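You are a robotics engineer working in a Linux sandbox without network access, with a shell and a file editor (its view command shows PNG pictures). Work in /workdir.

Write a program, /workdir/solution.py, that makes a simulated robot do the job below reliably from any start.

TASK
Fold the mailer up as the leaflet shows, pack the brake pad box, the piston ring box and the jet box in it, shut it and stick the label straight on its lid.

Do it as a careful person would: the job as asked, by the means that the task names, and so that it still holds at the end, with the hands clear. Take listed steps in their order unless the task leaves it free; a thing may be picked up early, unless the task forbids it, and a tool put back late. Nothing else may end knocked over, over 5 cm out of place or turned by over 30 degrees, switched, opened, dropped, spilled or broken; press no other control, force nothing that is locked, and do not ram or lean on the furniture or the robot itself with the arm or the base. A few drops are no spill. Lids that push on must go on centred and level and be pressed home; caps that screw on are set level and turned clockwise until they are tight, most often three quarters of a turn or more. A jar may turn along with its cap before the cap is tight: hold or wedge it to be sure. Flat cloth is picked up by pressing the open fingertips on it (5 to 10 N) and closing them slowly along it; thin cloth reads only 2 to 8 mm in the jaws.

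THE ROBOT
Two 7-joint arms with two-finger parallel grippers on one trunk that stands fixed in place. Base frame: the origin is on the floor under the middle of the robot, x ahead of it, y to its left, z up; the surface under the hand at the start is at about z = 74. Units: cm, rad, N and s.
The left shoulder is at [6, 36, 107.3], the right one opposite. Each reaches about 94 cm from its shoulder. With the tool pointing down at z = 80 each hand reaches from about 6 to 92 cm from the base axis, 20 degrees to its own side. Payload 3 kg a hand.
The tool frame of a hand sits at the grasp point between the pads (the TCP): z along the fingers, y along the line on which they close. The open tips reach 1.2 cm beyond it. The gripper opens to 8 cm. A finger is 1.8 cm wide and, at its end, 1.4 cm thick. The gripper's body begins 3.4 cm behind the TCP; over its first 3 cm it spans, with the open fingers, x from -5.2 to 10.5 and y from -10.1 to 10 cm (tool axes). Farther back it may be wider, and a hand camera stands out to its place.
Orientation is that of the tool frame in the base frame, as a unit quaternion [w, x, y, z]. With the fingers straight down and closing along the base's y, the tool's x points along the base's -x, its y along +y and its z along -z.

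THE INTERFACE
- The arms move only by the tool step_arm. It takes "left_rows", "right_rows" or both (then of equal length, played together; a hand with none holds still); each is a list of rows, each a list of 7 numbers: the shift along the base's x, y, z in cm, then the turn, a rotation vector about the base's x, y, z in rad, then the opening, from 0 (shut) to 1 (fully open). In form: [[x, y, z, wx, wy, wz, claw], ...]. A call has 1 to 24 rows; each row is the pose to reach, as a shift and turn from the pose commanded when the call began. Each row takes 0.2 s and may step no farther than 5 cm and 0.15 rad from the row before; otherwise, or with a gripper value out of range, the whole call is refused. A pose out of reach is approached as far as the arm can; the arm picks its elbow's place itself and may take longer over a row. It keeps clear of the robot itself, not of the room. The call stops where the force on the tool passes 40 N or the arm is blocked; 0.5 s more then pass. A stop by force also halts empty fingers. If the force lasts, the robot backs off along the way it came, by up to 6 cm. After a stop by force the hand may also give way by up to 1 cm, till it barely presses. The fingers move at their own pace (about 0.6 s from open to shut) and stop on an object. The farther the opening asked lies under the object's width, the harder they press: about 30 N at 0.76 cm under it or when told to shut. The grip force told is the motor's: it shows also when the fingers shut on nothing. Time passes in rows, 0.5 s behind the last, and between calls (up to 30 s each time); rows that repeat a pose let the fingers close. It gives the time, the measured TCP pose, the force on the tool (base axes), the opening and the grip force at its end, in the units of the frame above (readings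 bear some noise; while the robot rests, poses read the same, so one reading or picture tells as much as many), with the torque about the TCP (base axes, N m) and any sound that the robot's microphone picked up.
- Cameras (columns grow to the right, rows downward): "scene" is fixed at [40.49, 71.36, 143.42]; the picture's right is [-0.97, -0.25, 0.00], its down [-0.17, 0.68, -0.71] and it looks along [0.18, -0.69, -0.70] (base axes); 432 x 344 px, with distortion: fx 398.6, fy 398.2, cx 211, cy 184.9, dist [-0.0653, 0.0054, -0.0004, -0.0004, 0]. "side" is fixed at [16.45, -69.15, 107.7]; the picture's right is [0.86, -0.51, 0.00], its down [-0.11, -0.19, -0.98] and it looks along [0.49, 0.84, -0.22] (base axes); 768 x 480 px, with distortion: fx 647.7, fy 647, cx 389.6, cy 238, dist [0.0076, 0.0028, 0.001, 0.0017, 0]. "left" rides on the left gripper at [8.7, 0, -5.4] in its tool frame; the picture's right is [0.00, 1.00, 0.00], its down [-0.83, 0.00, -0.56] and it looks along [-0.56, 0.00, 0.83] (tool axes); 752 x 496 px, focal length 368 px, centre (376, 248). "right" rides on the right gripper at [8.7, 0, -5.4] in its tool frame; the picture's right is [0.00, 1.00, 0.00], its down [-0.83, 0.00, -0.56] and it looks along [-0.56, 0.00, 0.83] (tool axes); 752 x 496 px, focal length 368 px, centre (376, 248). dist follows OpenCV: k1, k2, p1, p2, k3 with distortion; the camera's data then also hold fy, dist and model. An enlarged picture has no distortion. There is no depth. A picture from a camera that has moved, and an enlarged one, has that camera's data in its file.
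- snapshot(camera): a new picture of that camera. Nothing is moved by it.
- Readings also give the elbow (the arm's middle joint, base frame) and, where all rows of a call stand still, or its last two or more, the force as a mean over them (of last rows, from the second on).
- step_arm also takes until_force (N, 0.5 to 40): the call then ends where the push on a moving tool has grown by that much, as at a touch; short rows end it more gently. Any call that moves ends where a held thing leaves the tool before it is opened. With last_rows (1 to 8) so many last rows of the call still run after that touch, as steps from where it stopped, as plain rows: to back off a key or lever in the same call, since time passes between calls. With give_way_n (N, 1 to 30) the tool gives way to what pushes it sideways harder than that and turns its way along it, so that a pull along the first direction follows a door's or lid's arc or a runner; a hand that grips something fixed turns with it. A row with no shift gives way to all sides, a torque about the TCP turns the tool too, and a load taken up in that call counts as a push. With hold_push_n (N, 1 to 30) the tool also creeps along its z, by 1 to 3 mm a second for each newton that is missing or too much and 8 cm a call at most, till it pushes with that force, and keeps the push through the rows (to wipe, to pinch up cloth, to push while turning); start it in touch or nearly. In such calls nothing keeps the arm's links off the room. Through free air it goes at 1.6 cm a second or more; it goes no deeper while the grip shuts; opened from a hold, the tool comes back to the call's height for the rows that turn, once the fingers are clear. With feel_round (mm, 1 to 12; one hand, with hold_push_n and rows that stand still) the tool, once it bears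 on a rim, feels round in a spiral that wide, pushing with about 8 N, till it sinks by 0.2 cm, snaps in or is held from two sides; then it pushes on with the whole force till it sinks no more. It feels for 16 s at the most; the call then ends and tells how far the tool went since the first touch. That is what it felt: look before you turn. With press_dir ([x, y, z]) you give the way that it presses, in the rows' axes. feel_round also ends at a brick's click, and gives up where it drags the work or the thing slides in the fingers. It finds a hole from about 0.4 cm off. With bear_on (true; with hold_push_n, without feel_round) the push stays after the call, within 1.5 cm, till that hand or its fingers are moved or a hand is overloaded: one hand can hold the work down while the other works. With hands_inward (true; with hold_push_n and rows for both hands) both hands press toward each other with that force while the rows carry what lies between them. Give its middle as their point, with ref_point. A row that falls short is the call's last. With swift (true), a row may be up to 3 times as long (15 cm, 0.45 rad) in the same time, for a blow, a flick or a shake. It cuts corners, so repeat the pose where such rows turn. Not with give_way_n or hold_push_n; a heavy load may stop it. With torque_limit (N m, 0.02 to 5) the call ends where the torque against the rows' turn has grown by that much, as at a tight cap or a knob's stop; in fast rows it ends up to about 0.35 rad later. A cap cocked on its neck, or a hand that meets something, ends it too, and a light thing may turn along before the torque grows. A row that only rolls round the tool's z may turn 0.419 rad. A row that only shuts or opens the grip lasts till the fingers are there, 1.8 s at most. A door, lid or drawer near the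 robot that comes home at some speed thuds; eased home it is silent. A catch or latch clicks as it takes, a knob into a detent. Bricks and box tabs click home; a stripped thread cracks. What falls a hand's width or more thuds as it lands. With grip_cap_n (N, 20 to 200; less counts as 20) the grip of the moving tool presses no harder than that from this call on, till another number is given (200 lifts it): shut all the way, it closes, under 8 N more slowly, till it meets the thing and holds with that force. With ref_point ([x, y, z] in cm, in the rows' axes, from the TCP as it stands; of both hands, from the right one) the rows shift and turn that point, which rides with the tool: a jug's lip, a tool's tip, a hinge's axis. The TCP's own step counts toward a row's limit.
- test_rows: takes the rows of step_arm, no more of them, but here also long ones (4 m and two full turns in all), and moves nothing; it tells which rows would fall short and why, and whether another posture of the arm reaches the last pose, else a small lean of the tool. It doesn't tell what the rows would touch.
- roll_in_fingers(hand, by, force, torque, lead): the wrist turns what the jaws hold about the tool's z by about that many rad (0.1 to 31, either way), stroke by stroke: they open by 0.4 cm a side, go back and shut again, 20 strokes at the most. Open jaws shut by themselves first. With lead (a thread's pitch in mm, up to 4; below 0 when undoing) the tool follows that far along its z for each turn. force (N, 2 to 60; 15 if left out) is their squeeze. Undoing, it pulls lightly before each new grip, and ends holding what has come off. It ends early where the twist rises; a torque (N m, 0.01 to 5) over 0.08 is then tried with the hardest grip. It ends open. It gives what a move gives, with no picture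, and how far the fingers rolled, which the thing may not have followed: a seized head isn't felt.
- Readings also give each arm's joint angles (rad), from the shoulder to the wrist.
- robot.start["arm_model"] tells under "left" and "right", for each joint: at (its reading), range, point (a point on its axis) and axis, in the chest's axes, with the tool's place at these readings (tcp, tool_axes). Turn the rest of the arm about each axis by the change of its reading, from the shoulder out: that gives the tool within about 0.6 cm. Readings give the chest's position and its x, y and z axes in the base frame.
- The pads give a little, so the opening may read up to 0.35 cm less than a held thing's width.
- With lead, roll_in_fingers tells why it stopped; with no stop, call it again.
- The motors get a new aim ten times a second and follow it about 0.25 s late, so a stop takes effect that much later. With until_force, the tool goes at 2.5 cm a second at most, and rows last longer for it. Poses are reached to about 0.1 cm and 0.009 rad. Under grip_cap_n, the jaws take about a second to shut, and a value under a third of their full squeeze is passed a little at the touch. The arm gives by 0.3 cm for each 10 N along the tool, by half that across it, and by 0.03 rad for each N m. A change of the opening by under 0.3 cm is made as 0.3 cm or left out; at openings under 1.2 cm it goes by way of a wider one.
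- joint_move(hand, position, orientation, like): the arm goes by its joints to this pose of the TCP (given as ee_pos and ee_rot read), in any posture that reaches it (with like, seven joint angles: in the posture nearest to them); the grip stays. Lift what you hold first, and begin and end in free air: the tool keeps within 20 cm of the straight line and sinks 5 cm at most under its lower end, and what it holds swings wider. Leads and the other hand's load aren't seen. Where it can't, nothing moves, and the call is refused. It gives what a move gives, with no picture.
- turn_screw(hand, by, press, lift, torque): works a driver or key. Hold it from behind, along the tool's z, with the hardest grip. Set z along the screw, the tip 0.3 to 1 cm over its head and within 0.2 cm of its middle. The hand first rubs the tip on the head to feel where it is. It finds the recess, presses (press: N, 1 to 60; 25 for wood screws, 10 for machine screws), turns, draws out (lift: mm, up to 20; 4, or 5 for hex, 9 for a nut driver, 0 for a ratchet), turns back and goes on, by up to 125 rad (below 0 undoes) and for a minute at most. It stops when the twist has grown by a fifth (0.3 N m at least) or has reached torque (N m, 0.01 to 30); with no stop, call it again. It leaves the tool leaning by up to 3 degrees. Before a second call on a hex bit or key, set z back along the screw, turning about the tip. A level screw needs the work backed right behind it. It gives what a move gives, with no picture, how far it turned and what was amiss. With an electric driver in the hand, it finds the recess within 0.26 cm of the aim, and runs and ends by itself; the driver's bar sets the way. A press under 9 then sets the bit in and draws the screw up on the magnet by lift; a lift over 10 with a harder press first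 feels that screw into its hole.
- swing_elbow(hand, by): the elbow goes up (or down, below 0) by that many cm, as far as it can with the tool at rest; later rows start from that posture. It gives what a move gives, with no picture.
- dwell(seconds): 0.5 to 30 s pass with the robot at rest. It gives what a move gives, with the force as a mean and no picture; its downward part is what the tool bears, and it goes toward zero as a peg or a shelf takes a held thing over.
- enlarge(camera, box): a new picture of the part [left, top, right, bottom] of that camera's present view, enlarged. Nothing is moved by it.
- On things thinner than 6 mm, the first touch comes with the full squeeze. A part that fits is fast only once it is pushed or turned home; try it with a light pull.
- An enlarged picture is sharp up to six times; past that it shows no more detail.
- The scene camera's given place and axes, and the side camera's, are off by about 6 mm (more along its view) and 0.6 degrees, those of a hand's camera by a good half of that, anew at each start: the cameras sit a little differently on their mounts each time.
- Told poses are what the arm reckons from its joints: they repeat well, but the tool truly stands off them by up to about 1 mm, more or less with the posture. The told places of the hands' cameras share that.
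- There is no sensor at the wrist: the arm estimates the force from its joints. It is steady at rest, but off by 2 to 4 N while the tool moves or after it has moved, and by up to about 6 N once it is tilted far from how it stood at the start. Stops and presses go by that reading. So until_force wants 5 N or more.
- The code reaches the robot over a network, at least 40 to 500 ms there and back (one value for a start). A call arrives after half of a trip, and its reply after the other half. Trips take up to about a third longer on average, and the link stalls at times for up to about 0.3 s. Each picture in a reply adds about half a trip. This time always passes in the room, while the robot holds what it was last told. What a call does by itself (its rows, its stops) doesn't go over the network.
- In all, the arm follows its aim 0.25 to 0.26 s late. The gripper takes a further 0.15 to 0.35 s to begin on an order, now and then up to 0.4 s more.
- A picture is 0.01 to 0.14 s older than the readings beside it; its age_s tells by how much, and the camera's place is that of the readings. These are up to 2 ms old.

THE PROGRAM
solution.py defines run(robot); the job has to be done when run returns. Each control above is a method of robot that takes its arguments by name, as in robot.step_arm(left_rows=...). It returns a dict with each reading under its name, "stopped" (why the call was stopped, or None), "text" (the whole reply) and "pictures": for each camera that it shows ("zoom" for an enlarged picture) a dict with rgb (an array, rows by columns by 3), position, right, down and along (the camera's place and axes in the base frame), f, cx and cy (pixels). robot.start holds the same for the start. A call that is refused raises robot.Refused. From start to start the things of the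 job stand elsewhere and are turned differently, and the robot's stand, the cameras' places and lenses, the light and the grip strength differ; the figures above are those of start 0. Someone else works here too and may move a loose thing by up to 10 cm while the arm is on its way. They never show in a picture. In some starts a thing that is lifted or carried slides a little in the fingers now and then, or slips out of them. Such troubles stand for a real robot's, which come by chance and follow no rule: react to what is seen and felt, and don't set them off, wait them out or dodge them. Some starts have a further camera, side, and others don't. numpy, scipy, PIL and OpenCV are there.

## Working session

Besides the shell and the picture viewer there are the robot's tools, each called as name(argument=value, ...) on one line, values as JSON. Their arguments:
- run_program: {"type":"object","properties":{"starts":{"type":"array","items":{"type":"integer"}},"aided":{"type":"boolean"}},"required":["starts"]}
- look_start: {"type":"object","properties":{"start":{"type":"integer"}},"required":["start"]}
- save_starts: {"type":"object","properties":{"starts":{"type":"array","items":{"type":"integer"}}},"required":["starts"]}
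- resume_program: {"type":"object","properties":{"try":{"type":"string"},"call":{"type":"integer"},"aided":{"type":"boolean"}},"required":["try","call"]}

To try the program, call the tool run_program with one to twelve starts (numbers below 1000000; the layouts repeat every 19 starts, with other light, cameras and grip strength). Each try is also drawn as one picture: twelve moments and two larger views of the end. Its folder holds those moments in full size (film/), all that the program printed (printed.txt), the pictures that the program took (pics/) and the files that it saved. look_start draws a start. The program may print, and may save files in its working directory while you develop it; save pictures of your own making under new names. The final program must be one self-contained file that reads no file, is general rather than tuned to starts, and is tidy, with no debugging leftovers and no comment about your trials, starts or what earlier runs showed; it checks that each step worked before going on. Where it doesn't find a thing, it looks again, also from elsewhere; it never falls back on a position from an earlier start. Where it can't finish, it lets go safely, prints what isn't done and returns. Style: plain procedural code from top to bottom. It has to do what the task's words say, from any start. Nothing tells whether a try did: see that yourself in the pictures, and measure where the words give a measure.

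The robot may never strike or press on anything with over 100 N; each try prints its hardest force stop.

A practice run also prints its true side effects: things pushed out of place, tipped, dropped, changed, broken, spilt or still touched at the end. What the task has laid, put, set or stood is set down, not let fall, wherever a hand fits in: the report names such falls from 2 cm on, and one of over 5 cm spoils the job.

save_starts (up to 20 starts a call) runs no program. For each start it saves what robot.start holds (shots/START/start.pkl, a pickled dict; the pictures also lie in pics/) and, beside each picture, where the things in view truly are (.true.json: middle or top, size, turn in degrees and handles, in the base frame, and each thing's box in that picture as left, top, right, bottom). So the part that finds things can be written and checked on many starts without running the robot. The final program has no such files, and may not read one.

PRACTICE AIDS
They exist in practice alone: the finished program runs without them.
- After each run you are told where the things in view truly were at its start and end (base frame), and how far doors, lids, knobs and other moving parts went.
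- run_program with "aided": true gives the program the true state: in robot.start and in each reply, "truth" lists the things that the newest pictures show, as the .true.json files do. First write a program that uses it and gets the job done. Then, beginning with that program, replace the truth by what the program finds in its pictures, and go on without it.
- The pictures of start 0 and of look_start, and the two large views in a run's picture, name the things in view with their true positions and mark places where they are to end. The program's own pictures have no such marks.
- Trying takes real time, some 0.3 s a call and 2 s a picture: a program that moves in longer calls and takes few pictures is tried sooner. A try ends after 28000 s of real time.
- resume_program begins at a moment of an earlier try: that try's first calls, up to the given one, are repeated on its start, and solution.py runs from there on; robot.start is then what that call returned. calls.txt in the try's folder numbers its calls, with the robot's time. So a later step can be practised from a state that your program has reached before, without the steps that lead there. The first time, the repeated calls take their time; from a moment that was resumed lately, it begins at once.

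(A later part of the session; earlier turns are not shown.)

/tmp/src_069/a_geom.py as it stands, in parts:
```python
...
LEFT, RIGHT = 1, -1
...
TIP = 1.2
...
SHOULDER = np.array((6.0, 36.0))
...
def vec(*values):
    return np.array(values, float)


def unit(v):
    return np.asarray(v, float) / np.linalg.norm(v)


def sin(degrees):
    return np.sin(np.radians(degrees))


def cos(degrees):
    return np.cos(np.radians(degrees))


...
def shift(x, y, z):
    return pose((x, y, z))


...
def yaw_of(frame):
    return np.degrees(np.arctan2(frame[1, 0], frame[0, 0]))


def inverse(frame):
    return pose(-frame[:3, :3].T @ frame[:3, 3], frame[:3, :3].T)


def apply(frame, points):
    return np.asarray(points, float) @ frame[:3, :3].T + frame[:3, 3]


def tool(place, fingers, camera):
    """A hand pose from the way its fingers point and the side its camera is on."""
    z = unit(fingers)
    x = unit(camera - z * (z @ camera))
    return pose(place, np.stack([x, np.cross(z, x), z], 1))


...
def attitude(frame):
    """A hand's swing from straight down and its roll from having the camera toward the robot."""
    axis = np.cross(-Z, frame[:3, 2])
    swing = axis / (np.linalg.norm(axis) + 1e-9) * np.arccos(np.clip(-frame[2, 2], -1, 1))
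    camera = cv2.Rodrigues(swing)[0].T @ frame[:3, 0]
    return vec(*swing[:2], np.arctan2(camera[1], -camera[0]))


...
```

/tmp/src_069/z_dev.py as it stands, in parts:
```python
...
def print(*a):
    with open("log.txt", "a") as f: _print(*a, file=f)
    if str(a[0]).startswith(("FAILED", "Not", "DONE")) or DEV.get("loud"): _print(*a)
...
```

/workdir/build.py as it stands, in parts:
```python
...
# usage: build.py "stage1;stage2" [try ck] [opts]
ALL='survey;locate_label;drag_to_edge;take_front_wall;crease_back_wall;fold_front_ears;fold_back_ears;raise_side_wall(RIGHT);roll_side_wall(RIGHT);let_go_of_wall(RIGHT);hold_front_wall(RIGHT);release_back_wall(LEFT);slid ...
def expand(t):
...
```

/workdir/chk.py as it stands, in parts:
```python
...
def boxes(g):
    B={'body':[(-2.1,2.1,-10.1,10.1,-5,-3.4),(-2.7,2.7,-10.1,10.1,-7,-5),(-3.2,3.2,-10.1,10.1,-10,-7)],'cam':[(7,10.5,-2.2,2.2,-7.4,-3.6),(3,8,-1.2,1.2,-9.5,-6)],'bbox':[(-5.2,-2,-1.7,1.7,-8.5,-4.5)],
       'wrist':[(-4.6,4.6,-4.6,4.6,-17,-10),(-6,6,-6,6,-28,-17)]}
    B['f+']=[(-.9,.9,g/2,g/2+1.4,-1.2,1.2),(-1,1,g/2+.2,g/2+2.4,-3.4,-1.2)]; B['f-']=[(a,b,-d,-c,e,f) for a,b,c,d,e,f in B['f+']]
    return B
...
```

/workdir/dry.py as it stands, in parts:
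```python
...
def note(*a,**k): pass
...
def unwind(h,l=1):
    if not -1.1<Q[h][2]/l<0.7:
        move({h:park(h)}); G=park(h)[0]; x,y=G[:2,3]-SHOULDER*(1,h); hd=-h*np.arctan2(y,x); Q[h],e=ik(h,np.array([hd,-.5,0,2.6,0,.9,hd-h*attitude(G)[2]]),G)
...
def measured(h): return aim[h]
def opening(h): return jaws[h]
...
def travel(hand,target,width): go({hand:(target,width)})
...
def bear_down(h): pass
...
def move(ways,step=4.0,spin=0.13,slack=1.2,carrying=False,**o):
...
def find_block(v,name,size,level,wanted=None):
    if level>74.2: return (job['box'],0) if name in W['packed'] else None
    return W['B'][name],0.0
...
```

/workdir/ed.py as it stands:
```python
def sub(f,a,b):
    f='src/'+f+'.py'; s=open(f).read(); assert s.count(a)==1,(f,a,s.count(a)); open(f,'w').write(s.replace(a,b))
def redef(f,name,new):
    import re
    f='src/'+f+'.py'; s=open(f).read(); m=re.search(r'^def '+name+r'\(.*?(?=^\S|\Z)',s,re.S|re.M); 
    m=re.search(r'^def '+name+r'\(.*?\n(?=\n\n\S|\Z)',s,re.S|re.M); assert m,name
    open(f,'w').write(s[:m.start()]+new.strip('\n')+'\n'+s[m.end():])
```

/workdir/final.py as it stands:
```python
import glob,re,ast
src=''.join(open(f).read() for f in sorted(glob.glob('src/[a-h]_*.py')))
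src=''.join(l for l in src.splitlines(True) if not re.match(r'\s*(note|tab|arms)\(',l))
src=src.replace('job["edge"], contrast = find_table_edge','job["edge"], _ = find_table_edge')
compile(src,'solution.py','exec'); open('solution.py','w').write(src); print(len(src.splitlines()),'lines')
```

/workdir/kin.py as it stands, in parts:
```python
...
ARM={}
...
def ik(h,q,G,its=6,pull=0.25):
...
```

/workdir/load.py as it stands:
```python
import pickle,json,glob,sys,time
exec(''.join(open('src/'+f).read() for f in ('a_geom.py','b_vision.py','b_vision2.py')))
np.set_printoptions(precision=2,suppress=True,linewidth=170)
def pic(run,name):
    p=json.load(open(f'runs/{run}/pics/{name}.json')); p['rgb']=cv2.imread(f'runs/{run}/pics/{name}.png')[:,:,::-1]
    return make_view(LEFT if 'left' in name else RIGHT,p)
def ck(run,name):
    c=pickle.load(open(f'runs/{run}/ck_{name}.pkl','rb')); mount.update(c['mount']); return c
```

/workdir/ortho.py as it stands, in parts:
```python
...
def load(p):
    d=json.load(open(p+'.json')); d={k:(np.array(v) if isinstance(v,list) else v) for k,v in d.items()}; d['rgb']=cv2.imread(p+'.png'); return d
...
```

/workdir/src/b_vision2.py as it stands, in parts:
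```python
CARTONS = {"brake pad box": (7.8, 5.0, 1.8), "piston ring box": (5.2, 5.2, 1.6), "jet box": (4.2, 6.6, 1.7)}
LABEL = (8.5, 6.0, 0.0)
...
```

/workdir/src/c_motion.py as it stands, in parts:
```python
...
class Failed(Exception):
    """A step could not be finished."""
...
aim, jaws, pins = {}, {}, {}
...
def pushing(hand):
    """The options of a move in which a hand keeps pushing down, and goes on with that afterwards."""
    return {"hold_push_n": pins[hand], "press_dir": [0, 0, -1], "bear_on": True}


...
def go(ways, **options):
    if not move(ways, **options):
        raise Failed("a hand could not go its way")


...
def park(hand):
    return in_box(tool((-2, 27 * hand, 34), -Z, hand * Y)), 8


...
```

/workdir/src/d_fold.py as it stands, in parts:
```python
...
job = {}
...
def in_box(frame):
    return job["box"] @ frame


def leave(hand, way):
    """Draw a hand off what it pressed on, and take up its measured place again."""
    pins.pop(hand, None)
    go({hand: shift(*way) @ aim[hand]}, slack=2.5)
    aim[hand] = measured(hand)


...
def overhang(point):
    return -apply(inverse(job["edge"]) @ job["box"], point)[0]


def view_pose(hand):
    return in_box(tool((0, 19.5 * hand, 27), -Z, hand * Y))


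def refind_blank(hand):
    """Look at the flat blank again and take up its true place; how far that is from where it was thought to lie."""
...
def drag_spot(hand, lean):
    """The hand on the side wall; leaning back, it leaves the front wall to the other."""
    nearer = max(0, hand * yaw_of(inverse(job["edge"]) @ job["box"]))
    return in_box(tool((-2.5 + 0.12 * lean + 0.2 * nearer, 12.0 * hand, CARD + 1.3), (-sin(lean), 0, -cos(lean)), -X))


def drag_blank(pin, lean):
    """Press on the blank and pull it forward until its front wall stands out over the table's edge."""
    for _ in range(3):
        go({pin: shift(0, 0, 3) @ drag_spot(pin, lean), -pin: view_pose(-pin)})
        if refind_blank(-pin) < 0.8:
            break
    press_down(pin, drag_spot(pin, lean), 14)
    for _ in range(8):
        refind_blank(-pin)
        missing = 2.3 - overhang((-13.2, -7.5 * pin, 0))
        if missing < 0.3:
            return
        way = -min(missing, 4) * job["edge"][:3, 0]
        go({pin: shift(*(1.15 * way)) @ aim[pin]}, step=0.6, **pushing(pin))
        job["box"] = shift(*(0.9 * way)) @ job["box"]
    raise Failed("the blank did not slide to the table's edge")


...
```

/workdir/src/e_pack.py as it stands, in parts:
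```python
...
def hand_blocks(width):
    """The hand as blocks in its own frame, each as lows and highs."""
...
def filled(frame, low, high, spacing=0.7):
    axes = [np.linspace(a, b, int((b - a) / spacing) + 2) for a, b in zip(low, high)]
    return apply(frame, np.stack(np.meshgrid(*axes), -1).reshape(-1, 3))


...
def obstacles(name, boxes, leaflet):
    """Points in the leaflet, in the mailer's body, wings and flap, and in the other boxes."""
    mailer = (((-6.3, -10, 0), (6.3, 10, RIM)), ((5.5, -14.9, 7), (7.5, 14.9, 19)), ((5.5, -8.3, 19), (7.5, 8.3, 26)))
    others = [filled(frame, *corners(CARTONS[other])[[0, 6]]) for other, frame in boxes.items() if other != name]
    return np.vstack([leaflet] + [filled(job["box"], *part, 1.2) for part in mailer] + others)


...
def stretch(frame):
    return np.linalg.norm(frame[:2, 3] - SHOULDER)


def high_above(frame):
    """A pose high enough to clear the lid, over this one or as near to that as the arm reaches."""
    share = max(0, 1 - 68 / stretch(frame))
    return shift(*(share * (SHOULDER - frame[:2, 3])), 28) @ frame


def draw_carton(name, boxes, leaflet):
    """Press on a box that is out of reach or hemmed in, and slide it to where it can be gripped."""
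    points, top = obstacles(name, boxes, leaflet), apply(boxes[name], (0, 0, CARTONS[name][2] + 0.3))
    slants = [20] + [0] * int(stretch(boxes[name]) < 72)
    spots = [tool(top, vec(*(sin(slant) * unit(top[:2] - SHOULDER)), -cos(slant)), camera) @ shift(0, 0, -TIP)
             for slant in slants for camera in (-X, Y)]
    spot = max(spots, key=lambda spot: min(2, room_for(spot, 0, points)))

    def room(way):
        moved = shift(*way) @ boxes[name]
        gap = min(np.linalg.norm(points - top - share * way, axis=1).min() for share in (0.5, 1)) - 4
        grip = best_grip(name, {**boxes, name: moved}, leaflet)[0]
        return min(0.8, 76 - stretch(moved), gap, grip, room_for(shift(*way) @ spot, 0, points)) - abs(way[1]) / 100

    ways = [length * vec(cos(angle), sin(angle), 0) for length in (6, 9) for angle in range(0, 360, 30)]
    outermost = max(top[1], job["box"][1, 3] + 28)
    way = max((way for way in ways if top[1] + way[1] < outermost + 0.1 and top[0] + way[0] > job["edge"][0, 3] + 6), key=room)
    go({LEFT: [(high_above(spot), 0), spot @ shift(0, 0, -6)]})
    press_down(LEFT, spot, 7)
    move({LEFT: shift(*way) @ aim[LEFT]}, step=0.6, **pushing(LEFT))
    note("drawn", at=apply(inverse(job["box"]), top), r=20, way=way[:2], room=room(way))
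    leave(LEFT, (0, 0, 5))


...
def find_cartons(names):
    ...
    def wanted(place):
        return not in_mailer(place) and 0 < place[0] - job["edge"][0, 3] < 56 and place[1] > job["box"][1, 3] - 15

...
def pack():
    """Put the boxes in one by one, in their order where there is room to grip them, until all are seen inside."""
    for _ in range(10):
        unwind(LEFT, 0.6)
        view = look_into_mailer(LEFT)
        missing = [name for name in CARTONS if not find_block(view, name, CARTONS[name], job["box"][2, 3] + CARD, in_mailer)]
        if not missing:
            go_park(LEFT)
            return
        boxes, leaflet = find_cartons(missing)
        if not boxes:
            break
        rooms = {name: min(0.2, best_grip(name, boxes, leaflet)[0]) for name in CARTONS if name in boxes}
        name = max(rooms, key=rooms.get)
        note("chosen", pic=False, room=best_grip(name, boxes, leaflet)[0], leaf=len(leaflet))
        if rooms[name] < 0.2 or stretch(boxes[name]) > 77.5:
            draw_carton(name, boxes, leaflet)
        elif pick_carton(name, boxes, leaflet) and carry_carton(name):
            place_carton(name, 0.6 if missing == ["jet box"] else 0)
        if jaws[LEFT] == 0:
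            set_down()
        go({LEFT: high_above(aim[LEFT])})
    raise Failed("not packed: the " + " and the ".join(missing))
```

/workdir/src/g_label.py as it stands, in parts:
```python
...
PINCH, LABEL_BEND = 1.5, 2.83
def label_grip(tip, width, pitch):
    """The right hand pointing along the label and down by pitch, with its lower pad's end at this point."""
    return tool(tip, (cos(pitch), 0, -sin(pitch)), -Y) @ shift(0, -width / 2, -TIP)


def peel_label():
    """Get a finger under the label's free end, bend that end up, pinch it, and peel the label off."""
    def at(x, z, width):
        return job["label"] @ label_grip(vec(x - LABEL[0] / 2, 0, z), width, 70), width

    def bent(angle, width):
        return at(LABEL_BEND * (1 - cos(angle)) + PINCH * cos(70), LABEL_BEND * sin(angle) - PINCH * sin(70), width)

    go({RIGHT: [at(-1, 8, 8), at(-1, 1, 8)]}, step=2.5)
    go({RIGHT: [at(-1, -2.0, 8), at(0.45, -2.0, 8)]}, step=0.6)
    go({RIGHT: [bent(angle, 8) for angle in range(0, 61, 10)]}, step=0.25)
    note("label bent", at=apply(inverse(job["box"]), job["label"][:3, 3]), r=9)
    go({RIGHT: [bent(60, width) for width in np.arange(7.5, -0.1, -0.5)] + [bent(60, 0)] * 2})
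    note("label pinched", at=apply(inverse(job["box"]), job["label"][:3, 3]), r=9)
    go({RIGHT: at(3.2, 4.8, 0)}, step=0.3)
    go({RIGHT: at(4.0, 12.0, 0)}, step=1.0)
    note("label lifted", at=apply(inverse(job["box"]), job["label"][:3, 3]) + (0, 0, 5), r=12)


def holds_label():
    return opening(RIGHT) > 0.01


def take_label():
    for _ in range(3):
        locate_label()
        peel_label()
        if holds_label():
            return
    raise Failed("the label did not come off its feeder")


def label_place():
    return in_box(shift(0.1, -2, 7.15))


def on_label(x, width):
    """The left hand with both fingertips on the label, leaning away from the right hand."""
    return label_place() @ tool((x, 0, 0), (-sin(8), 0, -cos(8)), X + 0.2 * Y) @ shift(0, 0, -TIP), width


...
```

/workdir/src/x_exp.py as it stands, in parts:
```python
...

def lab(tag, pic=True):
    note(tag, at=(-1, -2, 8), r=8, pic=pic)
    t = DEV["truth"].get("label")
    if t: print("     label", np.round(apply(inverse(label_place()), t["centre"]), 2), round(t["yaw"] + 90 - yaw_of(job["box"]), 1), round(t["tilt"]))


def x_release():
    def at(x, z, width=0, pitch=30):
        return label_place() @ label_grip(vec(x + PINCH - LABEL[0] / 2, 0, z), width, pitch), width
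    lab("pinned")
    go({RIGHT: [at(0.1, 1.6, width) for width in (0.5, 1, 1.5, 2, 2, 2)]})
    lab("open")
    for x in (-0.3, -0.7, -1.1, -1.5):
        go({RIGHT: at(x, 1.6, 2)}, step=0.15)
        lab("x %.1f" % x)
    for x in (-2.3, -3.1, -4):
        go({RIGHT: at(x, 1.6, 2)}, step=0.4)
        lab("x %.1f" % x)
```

resume_program(try="076_start37", call=475, aided=true)

```text
start 37: the program ran to its end; ended at 993 s after 18 calls; force stops 1, the hardest at 40 N; side effects: parcel label is still touched; parcel lid is still touched; picture: runs/077_start37/film.png
truly, at the start (base frame, cm): mailer middle [36.3, -1.9, 74.1], turned -100.0 degrees; brake pad box middle [52.9, 22.3, 74.9], turned -3.0 degrees; mailer inside top [36.7, -2.0, 74.3], turned -100.0 degrees; piston ring box middle [65.9, 21.7, 74.8], turned -139.0 degrees; jet box middle [59.7, 13.0, 74.8], turned -101.0 degrees; label middle [51.9, -28.8, 81.5], turned -112.0 degrees; mailer right lid wing middle [53.3, -16.4, 74.1], turned to 0.0 degrees (shut 90.0, open 0.0); label feeder middle [55.6, -30.3, 77.7], turned -112.0 degrees; mailer right back ear middle [43.6, -15.6, 74.1], turned to 0.0 degrees (shut 90.0, open 0.0); mailer left inner wall middle [40.0, 18.9, 74.1], turned to 0.0 degrees (shut 90.0, open 0.0); mailer lid middle [55.2, -5.2, 74.1], turned to -0.0 degrees (shut 90.0, open 0.0); mailer back wall middle [45.9, -3.6, 74.1], turned to -0.0 degrees (shut 90.0, open 0.0); mailer left wall top middle [39.3, 15.1, 74.1], turned to 0.0 degrees (shut 90.0, open 0.0); mailer right outer wall middle [34.0, -15.1, 74.1], turned to 0.0 degrees (shut 90.0, open 0.0); mailer tuck flap middle [64.3, -6.8, 74.1], turned to -0.0 degrees (shut 90.0, open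 0.0); mailer right wall top middle [33.3, -18.9, 74.1], turned to 0.0 degrees (shut 90.0, open 0.0)
truly, at the end (base frame, cm): mailer middle [46.3, 1.0, 74.2], turned -92.0 degrees; brake pad box middle [46.5, 5.0, 75.2], turned 87.0 degrees; mailer inside top [46.7, 1.0, 74.3], turned -92.0 degrees; piston ring box middle [48.6, -2.5, 75.1], turned -94.0 degrees; jet box middle [43.6, -1.8, 75.2], turned -3.0 degrees; label middle [41.3, -0.6, 82.7], turned -92.0 degrees; mailer lid middle [46.4, 1.0, 81.0], turned to 91.5 degrees (shut 90.0, open 0.0); mailer back wall middle [52.4, 0.8, 77.7], turned to 90.5 degrees (shut 90.0, open 0.0); mailer front wall middle [40.1, 1.2, 77.7], turned to 89.4 degrees (shut 90.0, open 0.0); mailer tuck flap middle [40.4, 1.2, 77.6], turned to 88.1 degrees (shut 90.0, open 0.0); mailer right lid wing middle [46.1, -7.1, 78.5], turned to 103.1 degrees (shut 90.0, open 0.0); mailer right wall top middle [45.9, -8.5, 81.3], turned to 88.6 degrees (shut 90.0, open 0.0); mailer right back ear middle [49.3, -8.6, 77.5], turned to 89.6 degrees (shut 90.0, open 0.0); mailer right inner wall middle [45.9, -8.1, 77.8], turned to 90.8 degrees (shut 90.0, open 0.0); mailer right outer wall middle [45.9, -8.8, 77.7], turned to 89.6 degrees (shut 90.0, open 0.0); mailer right front ear middle [42.5, -8.4, 77.6], turned to 89.9 degrees (shut 90.0, open 0.0)
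truly, parts that move: mailer right lid wing turns from 90 (shut) to 0 (open) degrees: 0 at the start, -5 to 172 on the way, 103.1 at the end; mailer right back ear turns from 90 (shut) to 0 (open) degrees: 0 at the start, 0 to 172 on the way, 89.6 at the end; mailer left inner wall turns from 90 (shut) to 0 (open) degrees: 0 at the start, 0 to 111.2 on the way, 91.3 at the end; mailer lid turns from 90 (shut) to 0 (open) degrees: -0 at the start, -7.2 to 91.5 on the way, 91.5 at the end; mailer back wall turns from 90 (shut) to 0 (open) degrees: -0 at the start, -0 to 132.9 on the way, 90.5 at the end; mailer left wall top turns from 90 (shut) to 0 (open) degrees: 0 at the start, -0.3 to 99 on the way, 88.1 at the end; mailer right outer wall turns from 90 (shut) to 0 (open) degrees: 0 at the start, -0.4 to 90.5 on the way, 89.6 at the end; mailer tuck flap turns from 90 (shut) to 0 (open) degrees: -0 at the start, -0.7 to 114.4 on the way, 88.1 at the end
DONE 493
```

```bash
cd /workdir && cat runs/077_start37/log.txt | sed 's/: .*M=/ M=/' | cut -c1-150
```

```text
[477] pinned M=[ 0.1 -0.1  0.2  0.1  0. ] | L[-6  3 10] 1.40 R[ 0 -3  2] 0.04
     label [-0.9  0.   1.5] -0.9 19
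[479] open M=[ 0.1 -0.1  0.2  0.1  0. ] | L[-5  3 10] 1.40 R[-2 -4  1] 2.00
     label [-0.9  0.1  1.5] 0.1 19
[481] x -0.3 M=[ 0.1 -0.1  0.2  0.1  0. ] | L[-5  3 10] 1.40 R[-1 -4  1] 2.00
     label [-1.2  0.1  1.5] 0.1 18
[483] x -0.7 M=[ 0.1 -0.1  0.2  0.1  0. ] | L[-5  2 10] 1.44 R[ 0 -4  1] 2.00
     label [-1.6  0.1  1.5] 0.1 19
[485] x -1.1 M=[ 0.1 -0.1  0.2  0.1  0. ] | L[-5  2 10] 1.44 R[ 0 -3  1] 2.00
     label [-2.   0.   1.5] 0.1 19
[487] x -1.5 M=[ 0.1 -0.1  0.2  0.1  0. ] | L[-5  2 10] 1.44 R[ 1 -3  1] 2.00
     label [-2.4  0.1  1.5] 0.1 19
[489] x -2.3 M=[ 0.1 -0.1  0.2  0.1  0. ] | L[-5  2 10] 1.44 R[ 0 -3  2] 2.00
     label [-3.2  0.1  1.5] 0.1 19
[491] x -3.1 M=[ 0.1 -0.1  0.2  0.1  0. ] | L[-5  2 10] 1.44 R[ 1 -3  2] 2.00
     label [-4.   0.1  1.5] 0.1 20
[493] x -4.0 M=[ 0.1 -0.1  0.1  0.1  0. ] | L[-5  2 10] 1.44 R[ 2 -3  2] 2.00
     label [-5.   0.1  1.5] 0.1 20
DONE 493
```

View /workdir/runs/077_start37/m0.jpg

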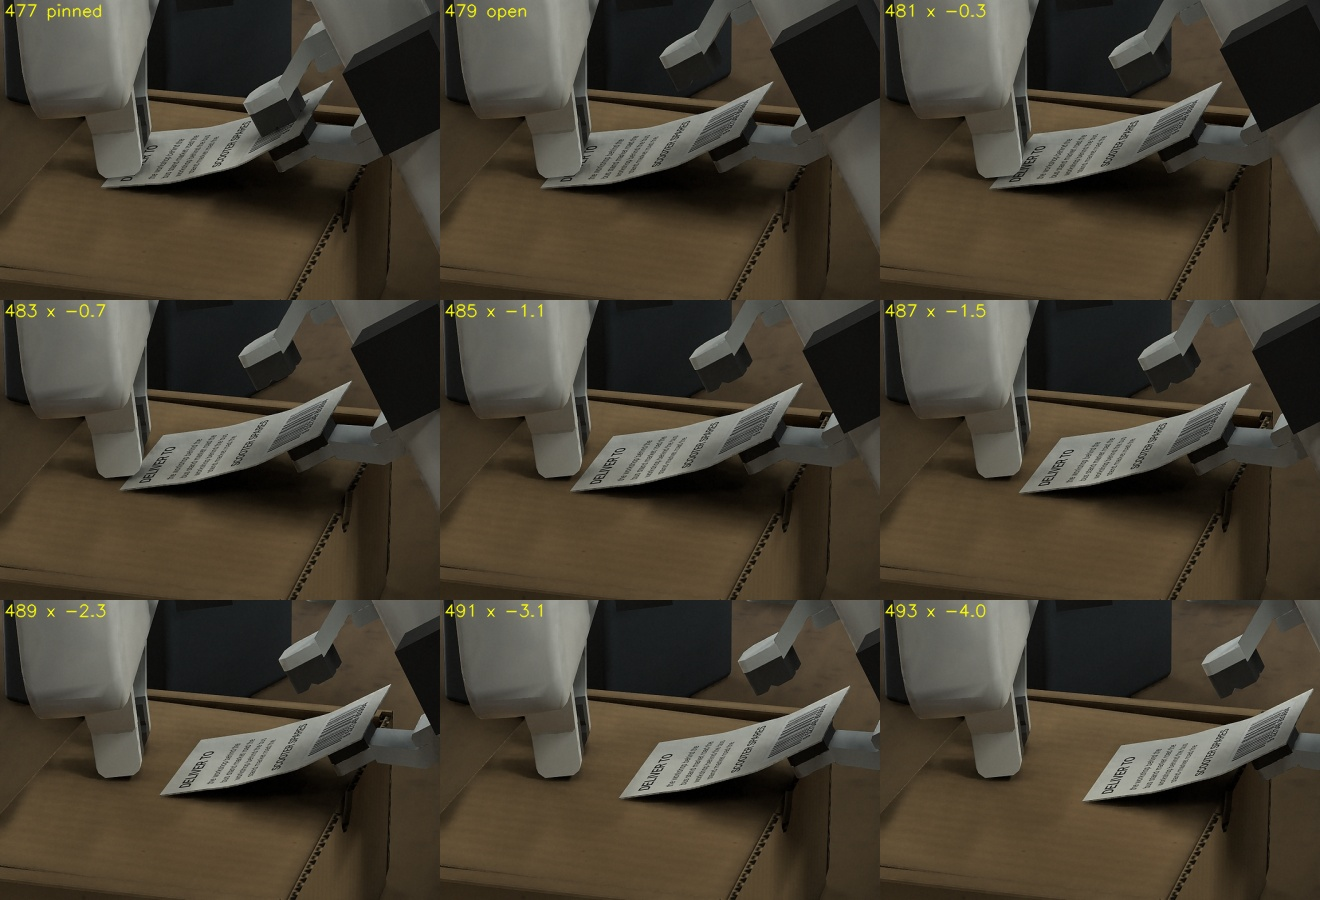

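```bash
cd /workdir && tail -n 7 runs/076_start53/joints.txt | awk '{print $1,$2,"L",$10,$11,$12, "j",$3,$4,$5,$6,$7,$8,$9}'; python3 - <<'E'
exec(open('load.py').read())
r='076_start53'; c=ck(r,'let_go_of_front_wallRIGHT')
for f in sorted(glob.glob(f'runs/{r}/pics/*_left.png'))[-12:]:
    n=f.split('/')[-1][:-4]; v=pic(r,n); fit=find_block(v,'jet box',CARTONS['jet box'],c['job']['box'][2,3])
    print(n,np.round(v['told'][:3,3]),None if not fit else (np.round(fit[0][:2,3],1),round(yaw_of(fit[0])),round(fit[1],2)))
print(c['job']['edge'][:2,3])
E
sed -n 1,60p dry.py | head -70
```

```text
319 go L 37.64 -4.77 85.51 j 0.52 0.274 0.361 2.431 -0.014 0.326 0.929
320 go L 37.64 -4.77 113.47 j 0.456 -0.225 0.398 2.168 0.206 1.065 0.813
321 go L 34.37 -0.06 104.05 j 0.454 -0.183 0.389 2.325 0.227 1.11 0.768
323 go L 48.17 25.44 114.03 j 0.202 -0.386 0.038 2.293 0.014 1.236 0.279
326 go L 79.85 29.49 82.79 j 0.134 0.785 -0.049 1.672 0.087 0.339 -1.541
327 go L 81.87 29.26 78.06 j 0.126 0.939 -0.04 1.525 0.079 0.333 -1.534
328 press_down L 82.07 29.26 76.64 j 0.12 0.976 -0.033 1.503 0.079 0.309 -1.536
205_left [ 38.  35. 107.] None
269_left [ 37.  35. 107.] None
314_left [ 27.  -0. 111.] (array([79.1, 31.9]), 43, np.float64(1.17))
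316_left [ 40.  25. 120.] (array([82.4, 29.2]), 73, np.float64(0.05))
319_left [52. 24. 94.] (array([82.4, 29.2]), 73, np.float64(0.04))
321_left [52. 24. 87.] None
341_left [ 27.  -1. 111.] None
343_left [ 40.  25. 120.] (array([82.4, 29.3]), 72, np.float64(0.06))
346_left [70. 34. 93.] (array([82.4, 29.1]), 73, np.float64(0.04))
349_left [70. 34. 86.] (array([80.8, 28.8]), 47, np.float64(0.69))
366_left [ 27.  -0. 111.] None
368_left [ 40.  25. 119.] (array([82.4, 29.2]), 74, np.float64(0.06))
[30.6   6.83]
# dry run of the whole program on kinematics only: python3 dry.py layouts [from..to] [margin]
import sys,glob,pickle
from kin import *
exec(''.join(open(f).read() for f in sorted(glob.glob('src/[a-w]_*.py'))))
np.set_printoptions(precision=1,suppress=True,linewidth=170)
LAY=pickle.load(open('lay.pkl','rb')); Q={}; REC={}; W={}
ALL=eval(open('build.py').read().split('ALL=')[1].split('\n')[0])
def note(*a,**k): pass
def tab(*a,**k): pass
def unwind(h,l=1):
    if not -1.1<Q[h][2]/l<0.7:
        move({h:park(h)}); G=park(h)[0]; x,y=G[:2,3]-SHOULDER*(1,h); hd=-h*np.arctan2(y,x); Q[h],e=ik(h,np.array([hd,-.5,0,2.6,0,.9,hd-h*attitude(G)[2]]),G)
def wait(s): pass
def measured(h): return aim[h]
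def opening(h): return jaws[h]
def force(h): return vec(0,0,0)
def travel(hand,target,width): go({hand:(target,width)})
def press_down(hand,target,push): go({hand:target}); pins[hand]=push
def bear_down(h): pass
def arms(*a): pass
def pinch(h,n,what): jaws[h]=0
def look(h): return None
def holds(n): return True
def rec(k,v,line):
    r=REC.setdefault(W['stage'],{})
    if k not in r or v<r[k][0]: r[k]=(v,line)
def move(ways,step=4.0,spin=0.13,slack=1.2,carrying=False,**o):
    rows=plan_rows(ways,max(step,3),0.13); f=sys._getframe(1)
    while f.f_code.co_name in ('go','leave','set_jaws','press_down'): f=f.f_back
    line=f.f_code.co_name[:12]+':%d'%f.f_lineno
    for i in range(len(next(iter(rows.values())))):
        for h in rows:
            G,w=rows[h][i]
            if np.abs(G-aim[h]).max()>1e-6:
                Q[h],e=ik(h,Q[h],G,its=2); lo,hi=ARM[h]['rng'].T; m=np.minimum(Q[h]-lo,hi-Q[h]); n='LR'[h<0]
                rec(n+'err',-e,line); rec(n+'j%d'%(m.argmin()+1),m.min(),line); rec(n+'plat',platform_gap(h,Q[h]),line); rec(n+'table',table_gap(h,Q[h],job['edge'][0,3]),line)
            aim[h],jaws[h]=G,w
        rec('arms',arm_gap(Q),line)
    state['sounds']+='click'
    if o.get('until_force')==18: aim[h]=shift(0,0,0)@aim[h]
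    return not (o.get('until_force',99)<6)
def fit_flat(v,frame,*a): return frame,1.0
def refind_blank(h): return 0
def find_mailer(v,frame,r): return frame,1.0
def find_label(v,level,win,*a,**k): return (W['label'] if level>81.3 and not W.get('taken') else label_place()),1.0
def leaflet_points(v): return W['leaf']
def find_block(v,name,size,level,wanted=None):
    if level>74.2: return (job['box'],0) if name in W['packed'] else None
    return W['B'][name],0.0
_place=place_carton
def place_carton(name,*a): _place(name,*a); W['packed'].add(name)
_take=take_label
def lock_side_wall(hand):
    go({hand: astride_wall(hand, 5, 3.2)}); rock_wall(hand); go({hand:astride_wall(hand,0,1.0)})
_draw=draw_carton
def draw_carton(name,*a): _draw(name,*a); W['B'][name]=shift(-9,0,0)@W['B'][name]; print('   draw',name)
def take_label(*a): r=_take(*a); W['taken']=True; return r
def setup(s):
    d=LAY[s]; e=min((25.6,30.7,35.6,40.6),key=lambda k:abs(k-d['edge'])); T=d['T']; job.clear(); REC.clear(); W.clear(); state['sounds']=''
    job.update(box=d['M'].copy(),edge=shift(e,d['M'][1,3],74))
```

```bash
cd /workdir && python3 - <<'E'
from kin import *
import glob
exec(''.join(open(f).read() for f in sorted(glob.glob('src/[a-e]_*.py'))))
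np.set_printoptions(precision=2,suppress=True)
for cam,cn in ((-X,'-X'),(Y,'Y'),(X+0.6*Y,'X+.6Y')):
  for slant in (20,28,35,42):
    out=[]
    for y in (10,30):
        best=None
        q=np.array([0.1,0.5,0,1.9,0,0.8,0.0]); 
        for x in np.arange(72,100,1.0):
            top=vec(x,y,76); G=tool(top,vec(*(sin(slant)*unit(top[:2]-SHOULDER)),-cos(slant)),cam)@shift(0,0,-TIP)
            if x==72: q[6]=-attitude(G)[2]
            q,e=ik(LEFT,q,G,its=30)
            lo,hi=ARM[LEFT]['rng'].T; m=np.minimum(q-lo,hi-q)
            if e>0.1: break
            best=(round(stretch(G@shift(0,0,TIP)),1),'j%d %.2f'%(m.argmin()+1,m.min()))
        low=min(apply(G,filled(np.eye(4),*b))[:,2].min() for b in hand_blocks(0)[:5])-74
        out.append((best,round(low,1)))
    print(cn,slant,out)
E
python3 - <<'E'
import glob,pickle,numpy as np,re
for d in sorted(glob.glob('runs/0[4-7]*_start*')):
    try:
        a=pickle.load(open(d+'/ck_survey.pkl','rb'))['job']['box']
        ns=re.findall(r'\[(\d+)\] blank',open(d+'/log.txt').read())
        b=pickle.load(open(d+'/ck_%s.pkl'%ns[0],'rb'))['job']['box']
        m=np.linalg.norm(a[:2,3]-b[:2,3])
        if m>0.5: print(d,m)
    except Exception as e: pass
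print('checked')
E
```

```text
-X 20 [((np.float64(86.0), 'j2 0.33'), np.float64(2.8)), ((np.float64(86.2), 'j2 0.29'), np.float64(2.8))]
-X 28 [((np.float64(87.9), 'j2 0.27'), np.float64(1.2)), ((np.float64(88.2), 'j2 0.18'), np.float64(1.2))]
-X 35 [((np.float64(88.9), 'j2 0.27'), np.float64(-0.2)), ((np.float64(89.2), 'j2 0.21'), np.float64(-0.3))]
-X 42 [((np.float64(89.8), 'j2 0.19'), np.float64(-1.6)), ((np.float64(89.2), 'j2 0.28'), np.float64(-1.6))]
Y 20 [((np.float64(86.0), 'j2 0.33'), np.float64(2.8)), ((np.float64(86.2), 'j2 0.29'), np.float64(2.8))]
Y 28 [((np.float64(87.9), 'j2 0.27'), np.float64(1.2)), ((np.float64(88.2), 'j2 0.17'), np.float64(1.3))]
Y 35 [((np.float64(88.9), 'j2 0.27'), np.float64(-0.1)), ((np.float64(89.2), 'j2 0.21'), np.float64(-0.1))]
Y 42 [((np.float64(89.8), 'j2 0.19'), np.float64(-1.5)), ((np.float64(89.2), 'j2 0.28'), np.float64(-1.4))]
X+.6Y 20 [((np.float64(86.0), 'j2 0.33'), np.float64(3.2)), ((np.float64(86.2), 'j2 0.29'), np.float64(3.7))]
X+.6Y 28 [((np.float64(87.9), 'j2 0.27'), np.float64(1.7)), ((np.float64(88.2), 'j2 0.19'), np.float64(2.4))]
X+.6Y 35 [((np.float64(88.9), 'j2 0.27'), np.float64(0.4)), ((np.float64(89.2), 'j2 0.21'), np.float64(1.1))]
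X+.6Y 42 [((np.float64(89.8), 'j2 0.19'), np.float64(-1.0)), ((np.float64(89.2), 'j2 0.28'), np.float64(-0.2))]
checked
```

```bash
cd /workdir && python3 - <<'E'
exec(open('ed.py').read())
redef('d_fold','press_down','''def touch_down(hand, target, push):
    """Come down on a place until the fingers touch, and stay there with this push; False if nothing is there."""
    if not move({hand: shift(0, 0, 0.9) @ target}):
        return False
    aim[hand] = measured(hand)
    if move({hand: shift(0, 0, -1.1) @ target}, step=0.15, until_force=5):
        return False
    pins[hand] = push
    bear_down(hand)
    return True


def press_down(hand, target, push):
    if not touch_down(hand, target, push):
        raise Failed("the fingers did not find what they were to press on")
''')
sub('d_fold','''    for _ in range(3):
        go({pin: shift(0, 0, 3) @ drag_spot(pin, lean), -pin: view_pose(-pin)})
        if refind_blank(-pin) < 0.8:
            break
    press_down(pin, drag_spot(pin, lean), 14)
    for _ in range(8):
        refind_blank(-pin)
        missing = 2.3 - overhang((-13.2, -7.5 * pin, 0))
        if missing < 0.3:
            return
        way = -min(missing, 4) * job["edge"][:3, 0]
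        go({pin: shift(*(1.15 * way)) @ aim[pin]}, step=0.6, **pushing(pin))
        job["box"] = shift(*(0.9 * way)) @ job["box"]
''','''    pin_flat_blank(pin, lean)
    for _ in range(8):
        missing = 2.3 - overhang((-13.2, -7.5 * pin, 0))
        if missing < 0.3:
            return
        way = -min(missing, 4) * job["edge"][:3, 0]
        go({pin: shift(*(1.15 * way)) @ aim[pin]}, step=0.6, **pushing(pin))
        job["box"] = shift(*(0.9 * way)) @ job["box"]
        refind_blank(-pin)
''')
sub('d_fold','''def drag_blank(pin, lean):''','''def pin_flat_blank(pin, lean):
    """Press on the blank, with a look before and after to see that it has stayed where it was."""
    for _ in range(5):
        go({pin: shift(0, 0, 3) @ drag_spot(pin, lean), -pin: view_pose(-pin)})
        if refind_blank(-pin) < 0.8:
            if touch_down(pin, drag_spot(pin, lean), 14) and refind_blank(-pin) < 1.5:
                return
            leave(pin, (0, 0, 3))
    raise Failed("the blank could not be held down")


def drag_blank(pin, lean):''')
sub('e_pack','''    points, top = obstacles(name, boxes, leaflet), apply(boxes[name], (0, 0, CARTONS[name][2] + 0.3))
    slants = [20] + [0] * int(stretch(boxes[name]) < 72)
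''','''    points, top = obstacles(name, boxes, leaflet), apply(boxes[name], (0, 0, CARTONS[name][2] + 0.3))
    slants = [20, 0] if stretch(boxes[name]) < 72 else [20] if stretch(boxes[name]) < 83 else [28]
    top[:2] += np.clip(stretch(boxes[name]) - 86, 0, 1.6) * unit(SHOULDER - top[:2])
''')
sub('e_pack','''    go({LEFT: [(high_above(spot), 0), spot @ shift(0, 0, -6)]})
    press_down(LEFT, spot, 7)
    move({LEFT: shift(*way) @ aim[LEFT]}, step=0.6, **pushing(LEFT))
    note("drawn", at=apply(inverse(job["box"]), top), r=20, way=way[:2], room=room(way))
    leave(LEFT, (0, 0, 5))
''','''    if move({LEFT: [(high_above(spot), 0), spot @ shift(0, 0, -6)]}) and touch_down(LEFT, spot, 7):
        move({LEFT: shift(*way) @ aim[LEFT]}, step=0.6, **pushing(LEFT))
    note("drawn", at=apply(inverse(job["box"]), top), r=20, way=way[:2], room=room(way))
    leave(LEFT, 5 * Z - 2 * aim[LEFT][:3, 2])
''')
sub('e_pack','job["edge"][0, 3] < 56','job["edge"][0, 3] < 64')
sub('e_pack','''    for _ in range(10):
        unwind(LEFT, 0.6)''','''    for _ in range(14):
        unwind(LEFT, 0.6)''')
redef('g_label','peel_label','''def peel_label():
    """Get a finger under the label's free end, bend that end up, pinch it, and peel the label off."""
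    def at(x, z, width):
        return job["label"] @ label_grip(vec(x - LABEL[0] / 2, 0, z), width, 70), width

    def bent(angle, width):
        return at(LABEL_BEND * (1 - cos(angle)) + PINCH * cos(70), LABEL_BEND * sin(angle) - PINCH * sin(70), width)

    if not (move({RIGHT: [at(-1, 8, 8), at(-1, 1, 8)]}, step=2.5) and move({RIGHT: [at(-1, -2.0, 8), at(0.45, -2.0, 8)]}, step=0.6)):
        leave(RIGHT, (-1, 0, 8))
        return False
    go({RIGHT: [bent(angle, 8) for angle in range(0, 61, 10)]}, step=0.25)
    note("label bent", at=apply(inverse(job["box"]), job["label"][:3, 3]), r=9)
    go({RIGHT: [bent(60, width) for width in np.arange(7.5, -0.1, -0.5)] + [bent(60, 0)] * 2})
    note("label pinched", at=apply(inverse(job["box"]), job["label"][:3, 3]), r=9)
    go({RIGHT: at(3.2, 4.8, 0)}, step=0.3)
    go({RIGHT: at(4.0, 12.0, 0)}, step=1.0)
    note("label lifted", at=apply(inverse(job["box"]), job["label"][:3, 3]) + (0, 0, 5), r=12)
    return holds_label()
''')
s=open('src/g_label.py').read()
h='''def holds_label():
    return opening(RIGHT) > 0.01


'''
s=s.replace(h,'').replace('def peel_label():',h+'def peel_label():').replace('''        peel_label()
        if holds_label():
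''','''        if peel_label():
''')
open('src/g_label.py','w').write(s)
redef('g_label','on_label','''def on_label(x):
    """The left hand with the far edges of its fingertips on the label, leaning away from the right hand."""
    return label_place() @ tool((x - 0.7, 0, 0.2), (-sin(15), 0, -cos(15)), X + 0.2 * Y) @ shift(0, 0, -TIP)
''')
redef('g_label','lay_label','''def over_lid(x, z, width=0, pitch=30):
    """The right hand with the label, this far from its place on the lid."""
    return label_place() @ label_grip(vec(x + PINCH - LABEL[0] / 2, 0, z), width, pitch), width


def lay_label():
    """Lay the label's far end on the lid, pin it there and draw the sticky finger out from under its near end."""
    go({RIGHT: [over_lid(1.2, 12, pitch=70), over_lid(1.2, 9), over_lid(1.2, 6)]}, step=2.5)
    lab("label over")
    if not holds_label():
        raise Failed("the label slipped out of the fingers")
    spot = on_label(2.2)
    above = [(in_box(tool((10, 14, 22), -Z, X + Y)), 1.5), shift(0, 0, 8) @ spot @ shift(3, 0, 0)]
    for farther in (0.3, 1.0, 1.5):
        go({RIGHT: [over_lid(1.2, 4.0), over_lid(farther + 0.4, 2.9), over_lid(farther, 1.6)]}, step=0.35)
        go({LEFT: above + [shift(0, 0, 2.5) @ spot]})
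        press_down(LEFT, spot, 10)
        lab("label pinned")
        go({RIGHT: [over_lid(farther, 1.6, width) for width in (0.5, 1, 1.5, 2, 2, 2)]})
        go({RIGHT: over_lid(-1.5, 1.6, 2)}, step=0.15)
        go({RIGHT: over_lid(-4, 1.6, 2)}, step=0.4)
        lab("label left")
        leave(LEFT, (0, 0, 2))
        go({LEFT: above[::-1] + [park(LEFT)]})
        go({RIGHT: over_lid(-4, 4, 2)}, step=1.0)
        go({RIGHT: [over_lid(-4, 4, width) for width in (1.5, 1, 0.5, 0, 0, 0)]})
        if not holds_label():
            go({RIGHT: [over_lid(-4, 10, 2), over_lid(-2, 14, 2, 70)]})
            travel(RIGHT, *park(RIGHT))
            return
    raise Failed("the label stayed on the finger")
''')
s=open('final.py').read().replace('(note|tab|arms)','(note|tab|arms|lab)'); open('final.py','w').write(s)
s=open('src/x_exp.py').read()
s=s[s.index('def lab('):s.index('def x_release')].rstrip()+'\n'
open('src/x_exp.py','w').write('\n\n'+s)
E
python3 build.py "lay_label..check_label" 076_start37 go_park2LEFT
```

```text
resume 076_start37 call 467
```

resume_program(try="076_start37", call=467, aided=true)

```text
start 37: the program ran to its end; ended at 1061 s after 66 calls; force stops 1, the hardest at 40 N; side effects: none; picture: runs/078_start37/film.png
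truly, at the start (base frame, cm): mailer middle [36.3, -1.9, 74.1], turned -100.0 degrees; brake pad box middle [52.9, 22.3, 74.9], turned -3.0 degrees; mailer inside top [36.7, -2.0, 74.3], turned -100.0 degrees; piston ring box middle [65.9, 21.7, 74.8], turned -139.0 degrees; jet box middle [59.7, 13.0, 74.8], turned -101.0 degrees; label middle [51.9, -28.8, 81.5], turned -112.0 degrees; mailer right lid wing middle [53.3, -16.4, 74.1], turned to 0.0 degrees (shut 90.0, open 0.0); label feeder middle [55.6, -30.3, 77.7], turned -112.0 degrees; mailer right back ear middle [43.6, -15.6, 74.1], turned to 0.0 degrees (shut 90.0, open 0.0); mailer left inner wall middle [40.0, 18.9, 74.1], turned to 0.0 degrees (shut 90.0, open 0.0); mailer lid middle [55.2, -5.2, 74.1], turned to -0.0 degrees (shut 90.0, open 0.0); mailer back wall middle [45.9, -3.6, 74.1], turned to -0.0 degrees (shut 90.0, open 0.0); mailer left wall top middle [39.3, 15.1, 74.1], turned to 0.0 degrees (shut 90.0, open 0.0); mailer right outer wall middle [34.0, -15.1, 74.1], turned to 0.0 degrees (shut 90.0, open 0.0); mailer tuck flap middle [64.3, -6.8, 74.1], turned to -0.0 degrees (shut 90.0, open 0.0); mailer right wall top middle [33.3, -18.9, 74.1], turned to 0.0 degrees (shut 90.0, open 0.0)
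truly, at the end (base frame, cm): mailer middle [46.3, 1.0, 74.1], turned -92.0 degrees; brake pad box middle [46.5, 5.0, 75.2], turned 87.0 degrees; mailer inside top [46.7, 1.0, 74.3], turned -92.0 degrees; piston ring box middle [48.6, -2.5, 75.1], turned -94.0 degrees; jet box middle [43.6, -1.8, 75.1], turned -3.0 degrees; label middle [45.4, -0.8, 81.2], turned -93.0 degrees; mailer right wall top middle [45.9, -8.5, 81.3], turned to 88.6 degrees (shut 90.0, open 0.0); mailer left wall top middle [46.7, 10.5, 81.3], turned to 88.1 degrees (shut 90.0, open 0.0); label feeder middle [55.6, -30.2, 77.7], turned -111.0 degrees; mailer right outer wall middle [45.9, -8.8, 77.7], turned to 89.6 degrees (shut 90.0, open 0.0); mailer left outer wall middle [46.7, 10.8, 77.7], turned to 89.6 degrees (shut 90.0, open 0.0); mailer right front ear middle [42.5, -8.4, 77.6], turned to 89.9 degrees (shut 90.0, open 0.0); mailer right lid wing middle [46.1, -7.1, 78.4], turned to 103.1 degrees (shut 90.0, open 0.0); mailer right inner wall middle [45.9, -8.1, 77.8], turned to 90.8 degrees (shut 90.0, open 0.0); mailer left lid wing middle [46.8, 9.3, 78.4], turned to 97.7 degrees (shut 90.0, open 0.0); mailer left front ear middle [43.2, 10.6, 77.6], turned to 89.9 degrees (shut 90.0, open 0.0)
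truly, parts that move: mailer right lid wing turns from 90 (shut) to 0 (open) degrees: 0 at the start, -5 to 172 on the way, 103.1 at the end; mailer right back ear turns from 90 (shut) to 0 (open) degrees: 0 at the start, 0 to 172 on the way, 89.6 at the end; mailer left inner wall turns from 90 (shut) to 0 (open) degrees: 0 at the start, 0 to 111.2 on the way, 91.4 at the end; mailer lid turns from 90 (shut) to 0 (open) degrees: -0 at the start, -7.2 to 91.5 on the way, 91.5 at the end; mailer back wall turns from 90 (shut) to 0 (open) degrees: -0 at the start, -0 to 132.9 on the way, 90.7 at the end; mailer left wall top turns from 90 (shut) to 0 (open) degrees: 0 at the start, -0.3 to 99 on the way, 88.1 at the end; mailer right outer wall turns from 90 (shut) to 0 (open) degrees: 0 at the start, -0.4 to 90.5 on the way, 89.6 at the end; mailer tuck flap turns from 90 (shut) to 0 (open) degrees: -0 at the start, -0.7 to 114.4 on the way, 88.1 at the end
DONE 533
```

```bash
cd /workdir && cat runs/078_start37/log.txt | sed 's/: .*M=/ M=/' | cut -c1-150
```

```text
[470] label over M=[ 0.1 -0.1  0.1  0.1  0. ] | L[0 0 0] 8.00 R[ 1 -3  3] 0.04
     label [-0.2  0.1  4.9] 0.1 36
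[476] label pinned M=[ 0.1 -0.1  0.1  0.1  0. ] | L[-4  2 10] 1.44 R[ 2 -3  0] 0.04
     label [-0.5  0.1  1.4] -0.9 31
[480] label left M=[ 0.1 -0.1  0.1  0.1  0. ] | L[-3  1  9] 1.44 R[ 0 -3  3] 2.00
     label [-0.9  0.   0.1] -0.9 2
[492] pressed M=[ 0.1 -0.1  0.1  0.1  0. ] | L[-1  2 10] 0.00 R[-2  1  1] 8.00
[499] pressed M=[ 0.1 -0.1  0.1  0.1  0. ] | L[-2 -1 10] 2.80 R[-1  0  0] 8.00
[506] pressed M=[ 0.1 -0.1  0.1  0.1  0. ] | L[-3  2  9] 0.00 R[-2  0 -1] 8.00
[513] pressed M=[ 0.1 -0.1  0.1  0.1  0. ] | L[-3  2 10] 2.76 R[-2  0 -1] 8.00
[520] pressed M=[ 0.1 -0.1  0.1  0.1  0. ] | L[-3  4 10] 0.00 R[-1  0 -1] 8.00
[527] pressed M=[ 0.1 -0.1  0.1  0.1  0. ] | L[-3  1 10] 2.76 R[-1  0 -1] 8.00
[533] label on lid M=[ 0.  -0.2  0.1  0.   0. ] | L[ 0 -1  0] 8.00 R[-1  0  0] 8.00 xy=[-0.9  0.2] yaw=-0.57 share=1.0
DONE 533
```

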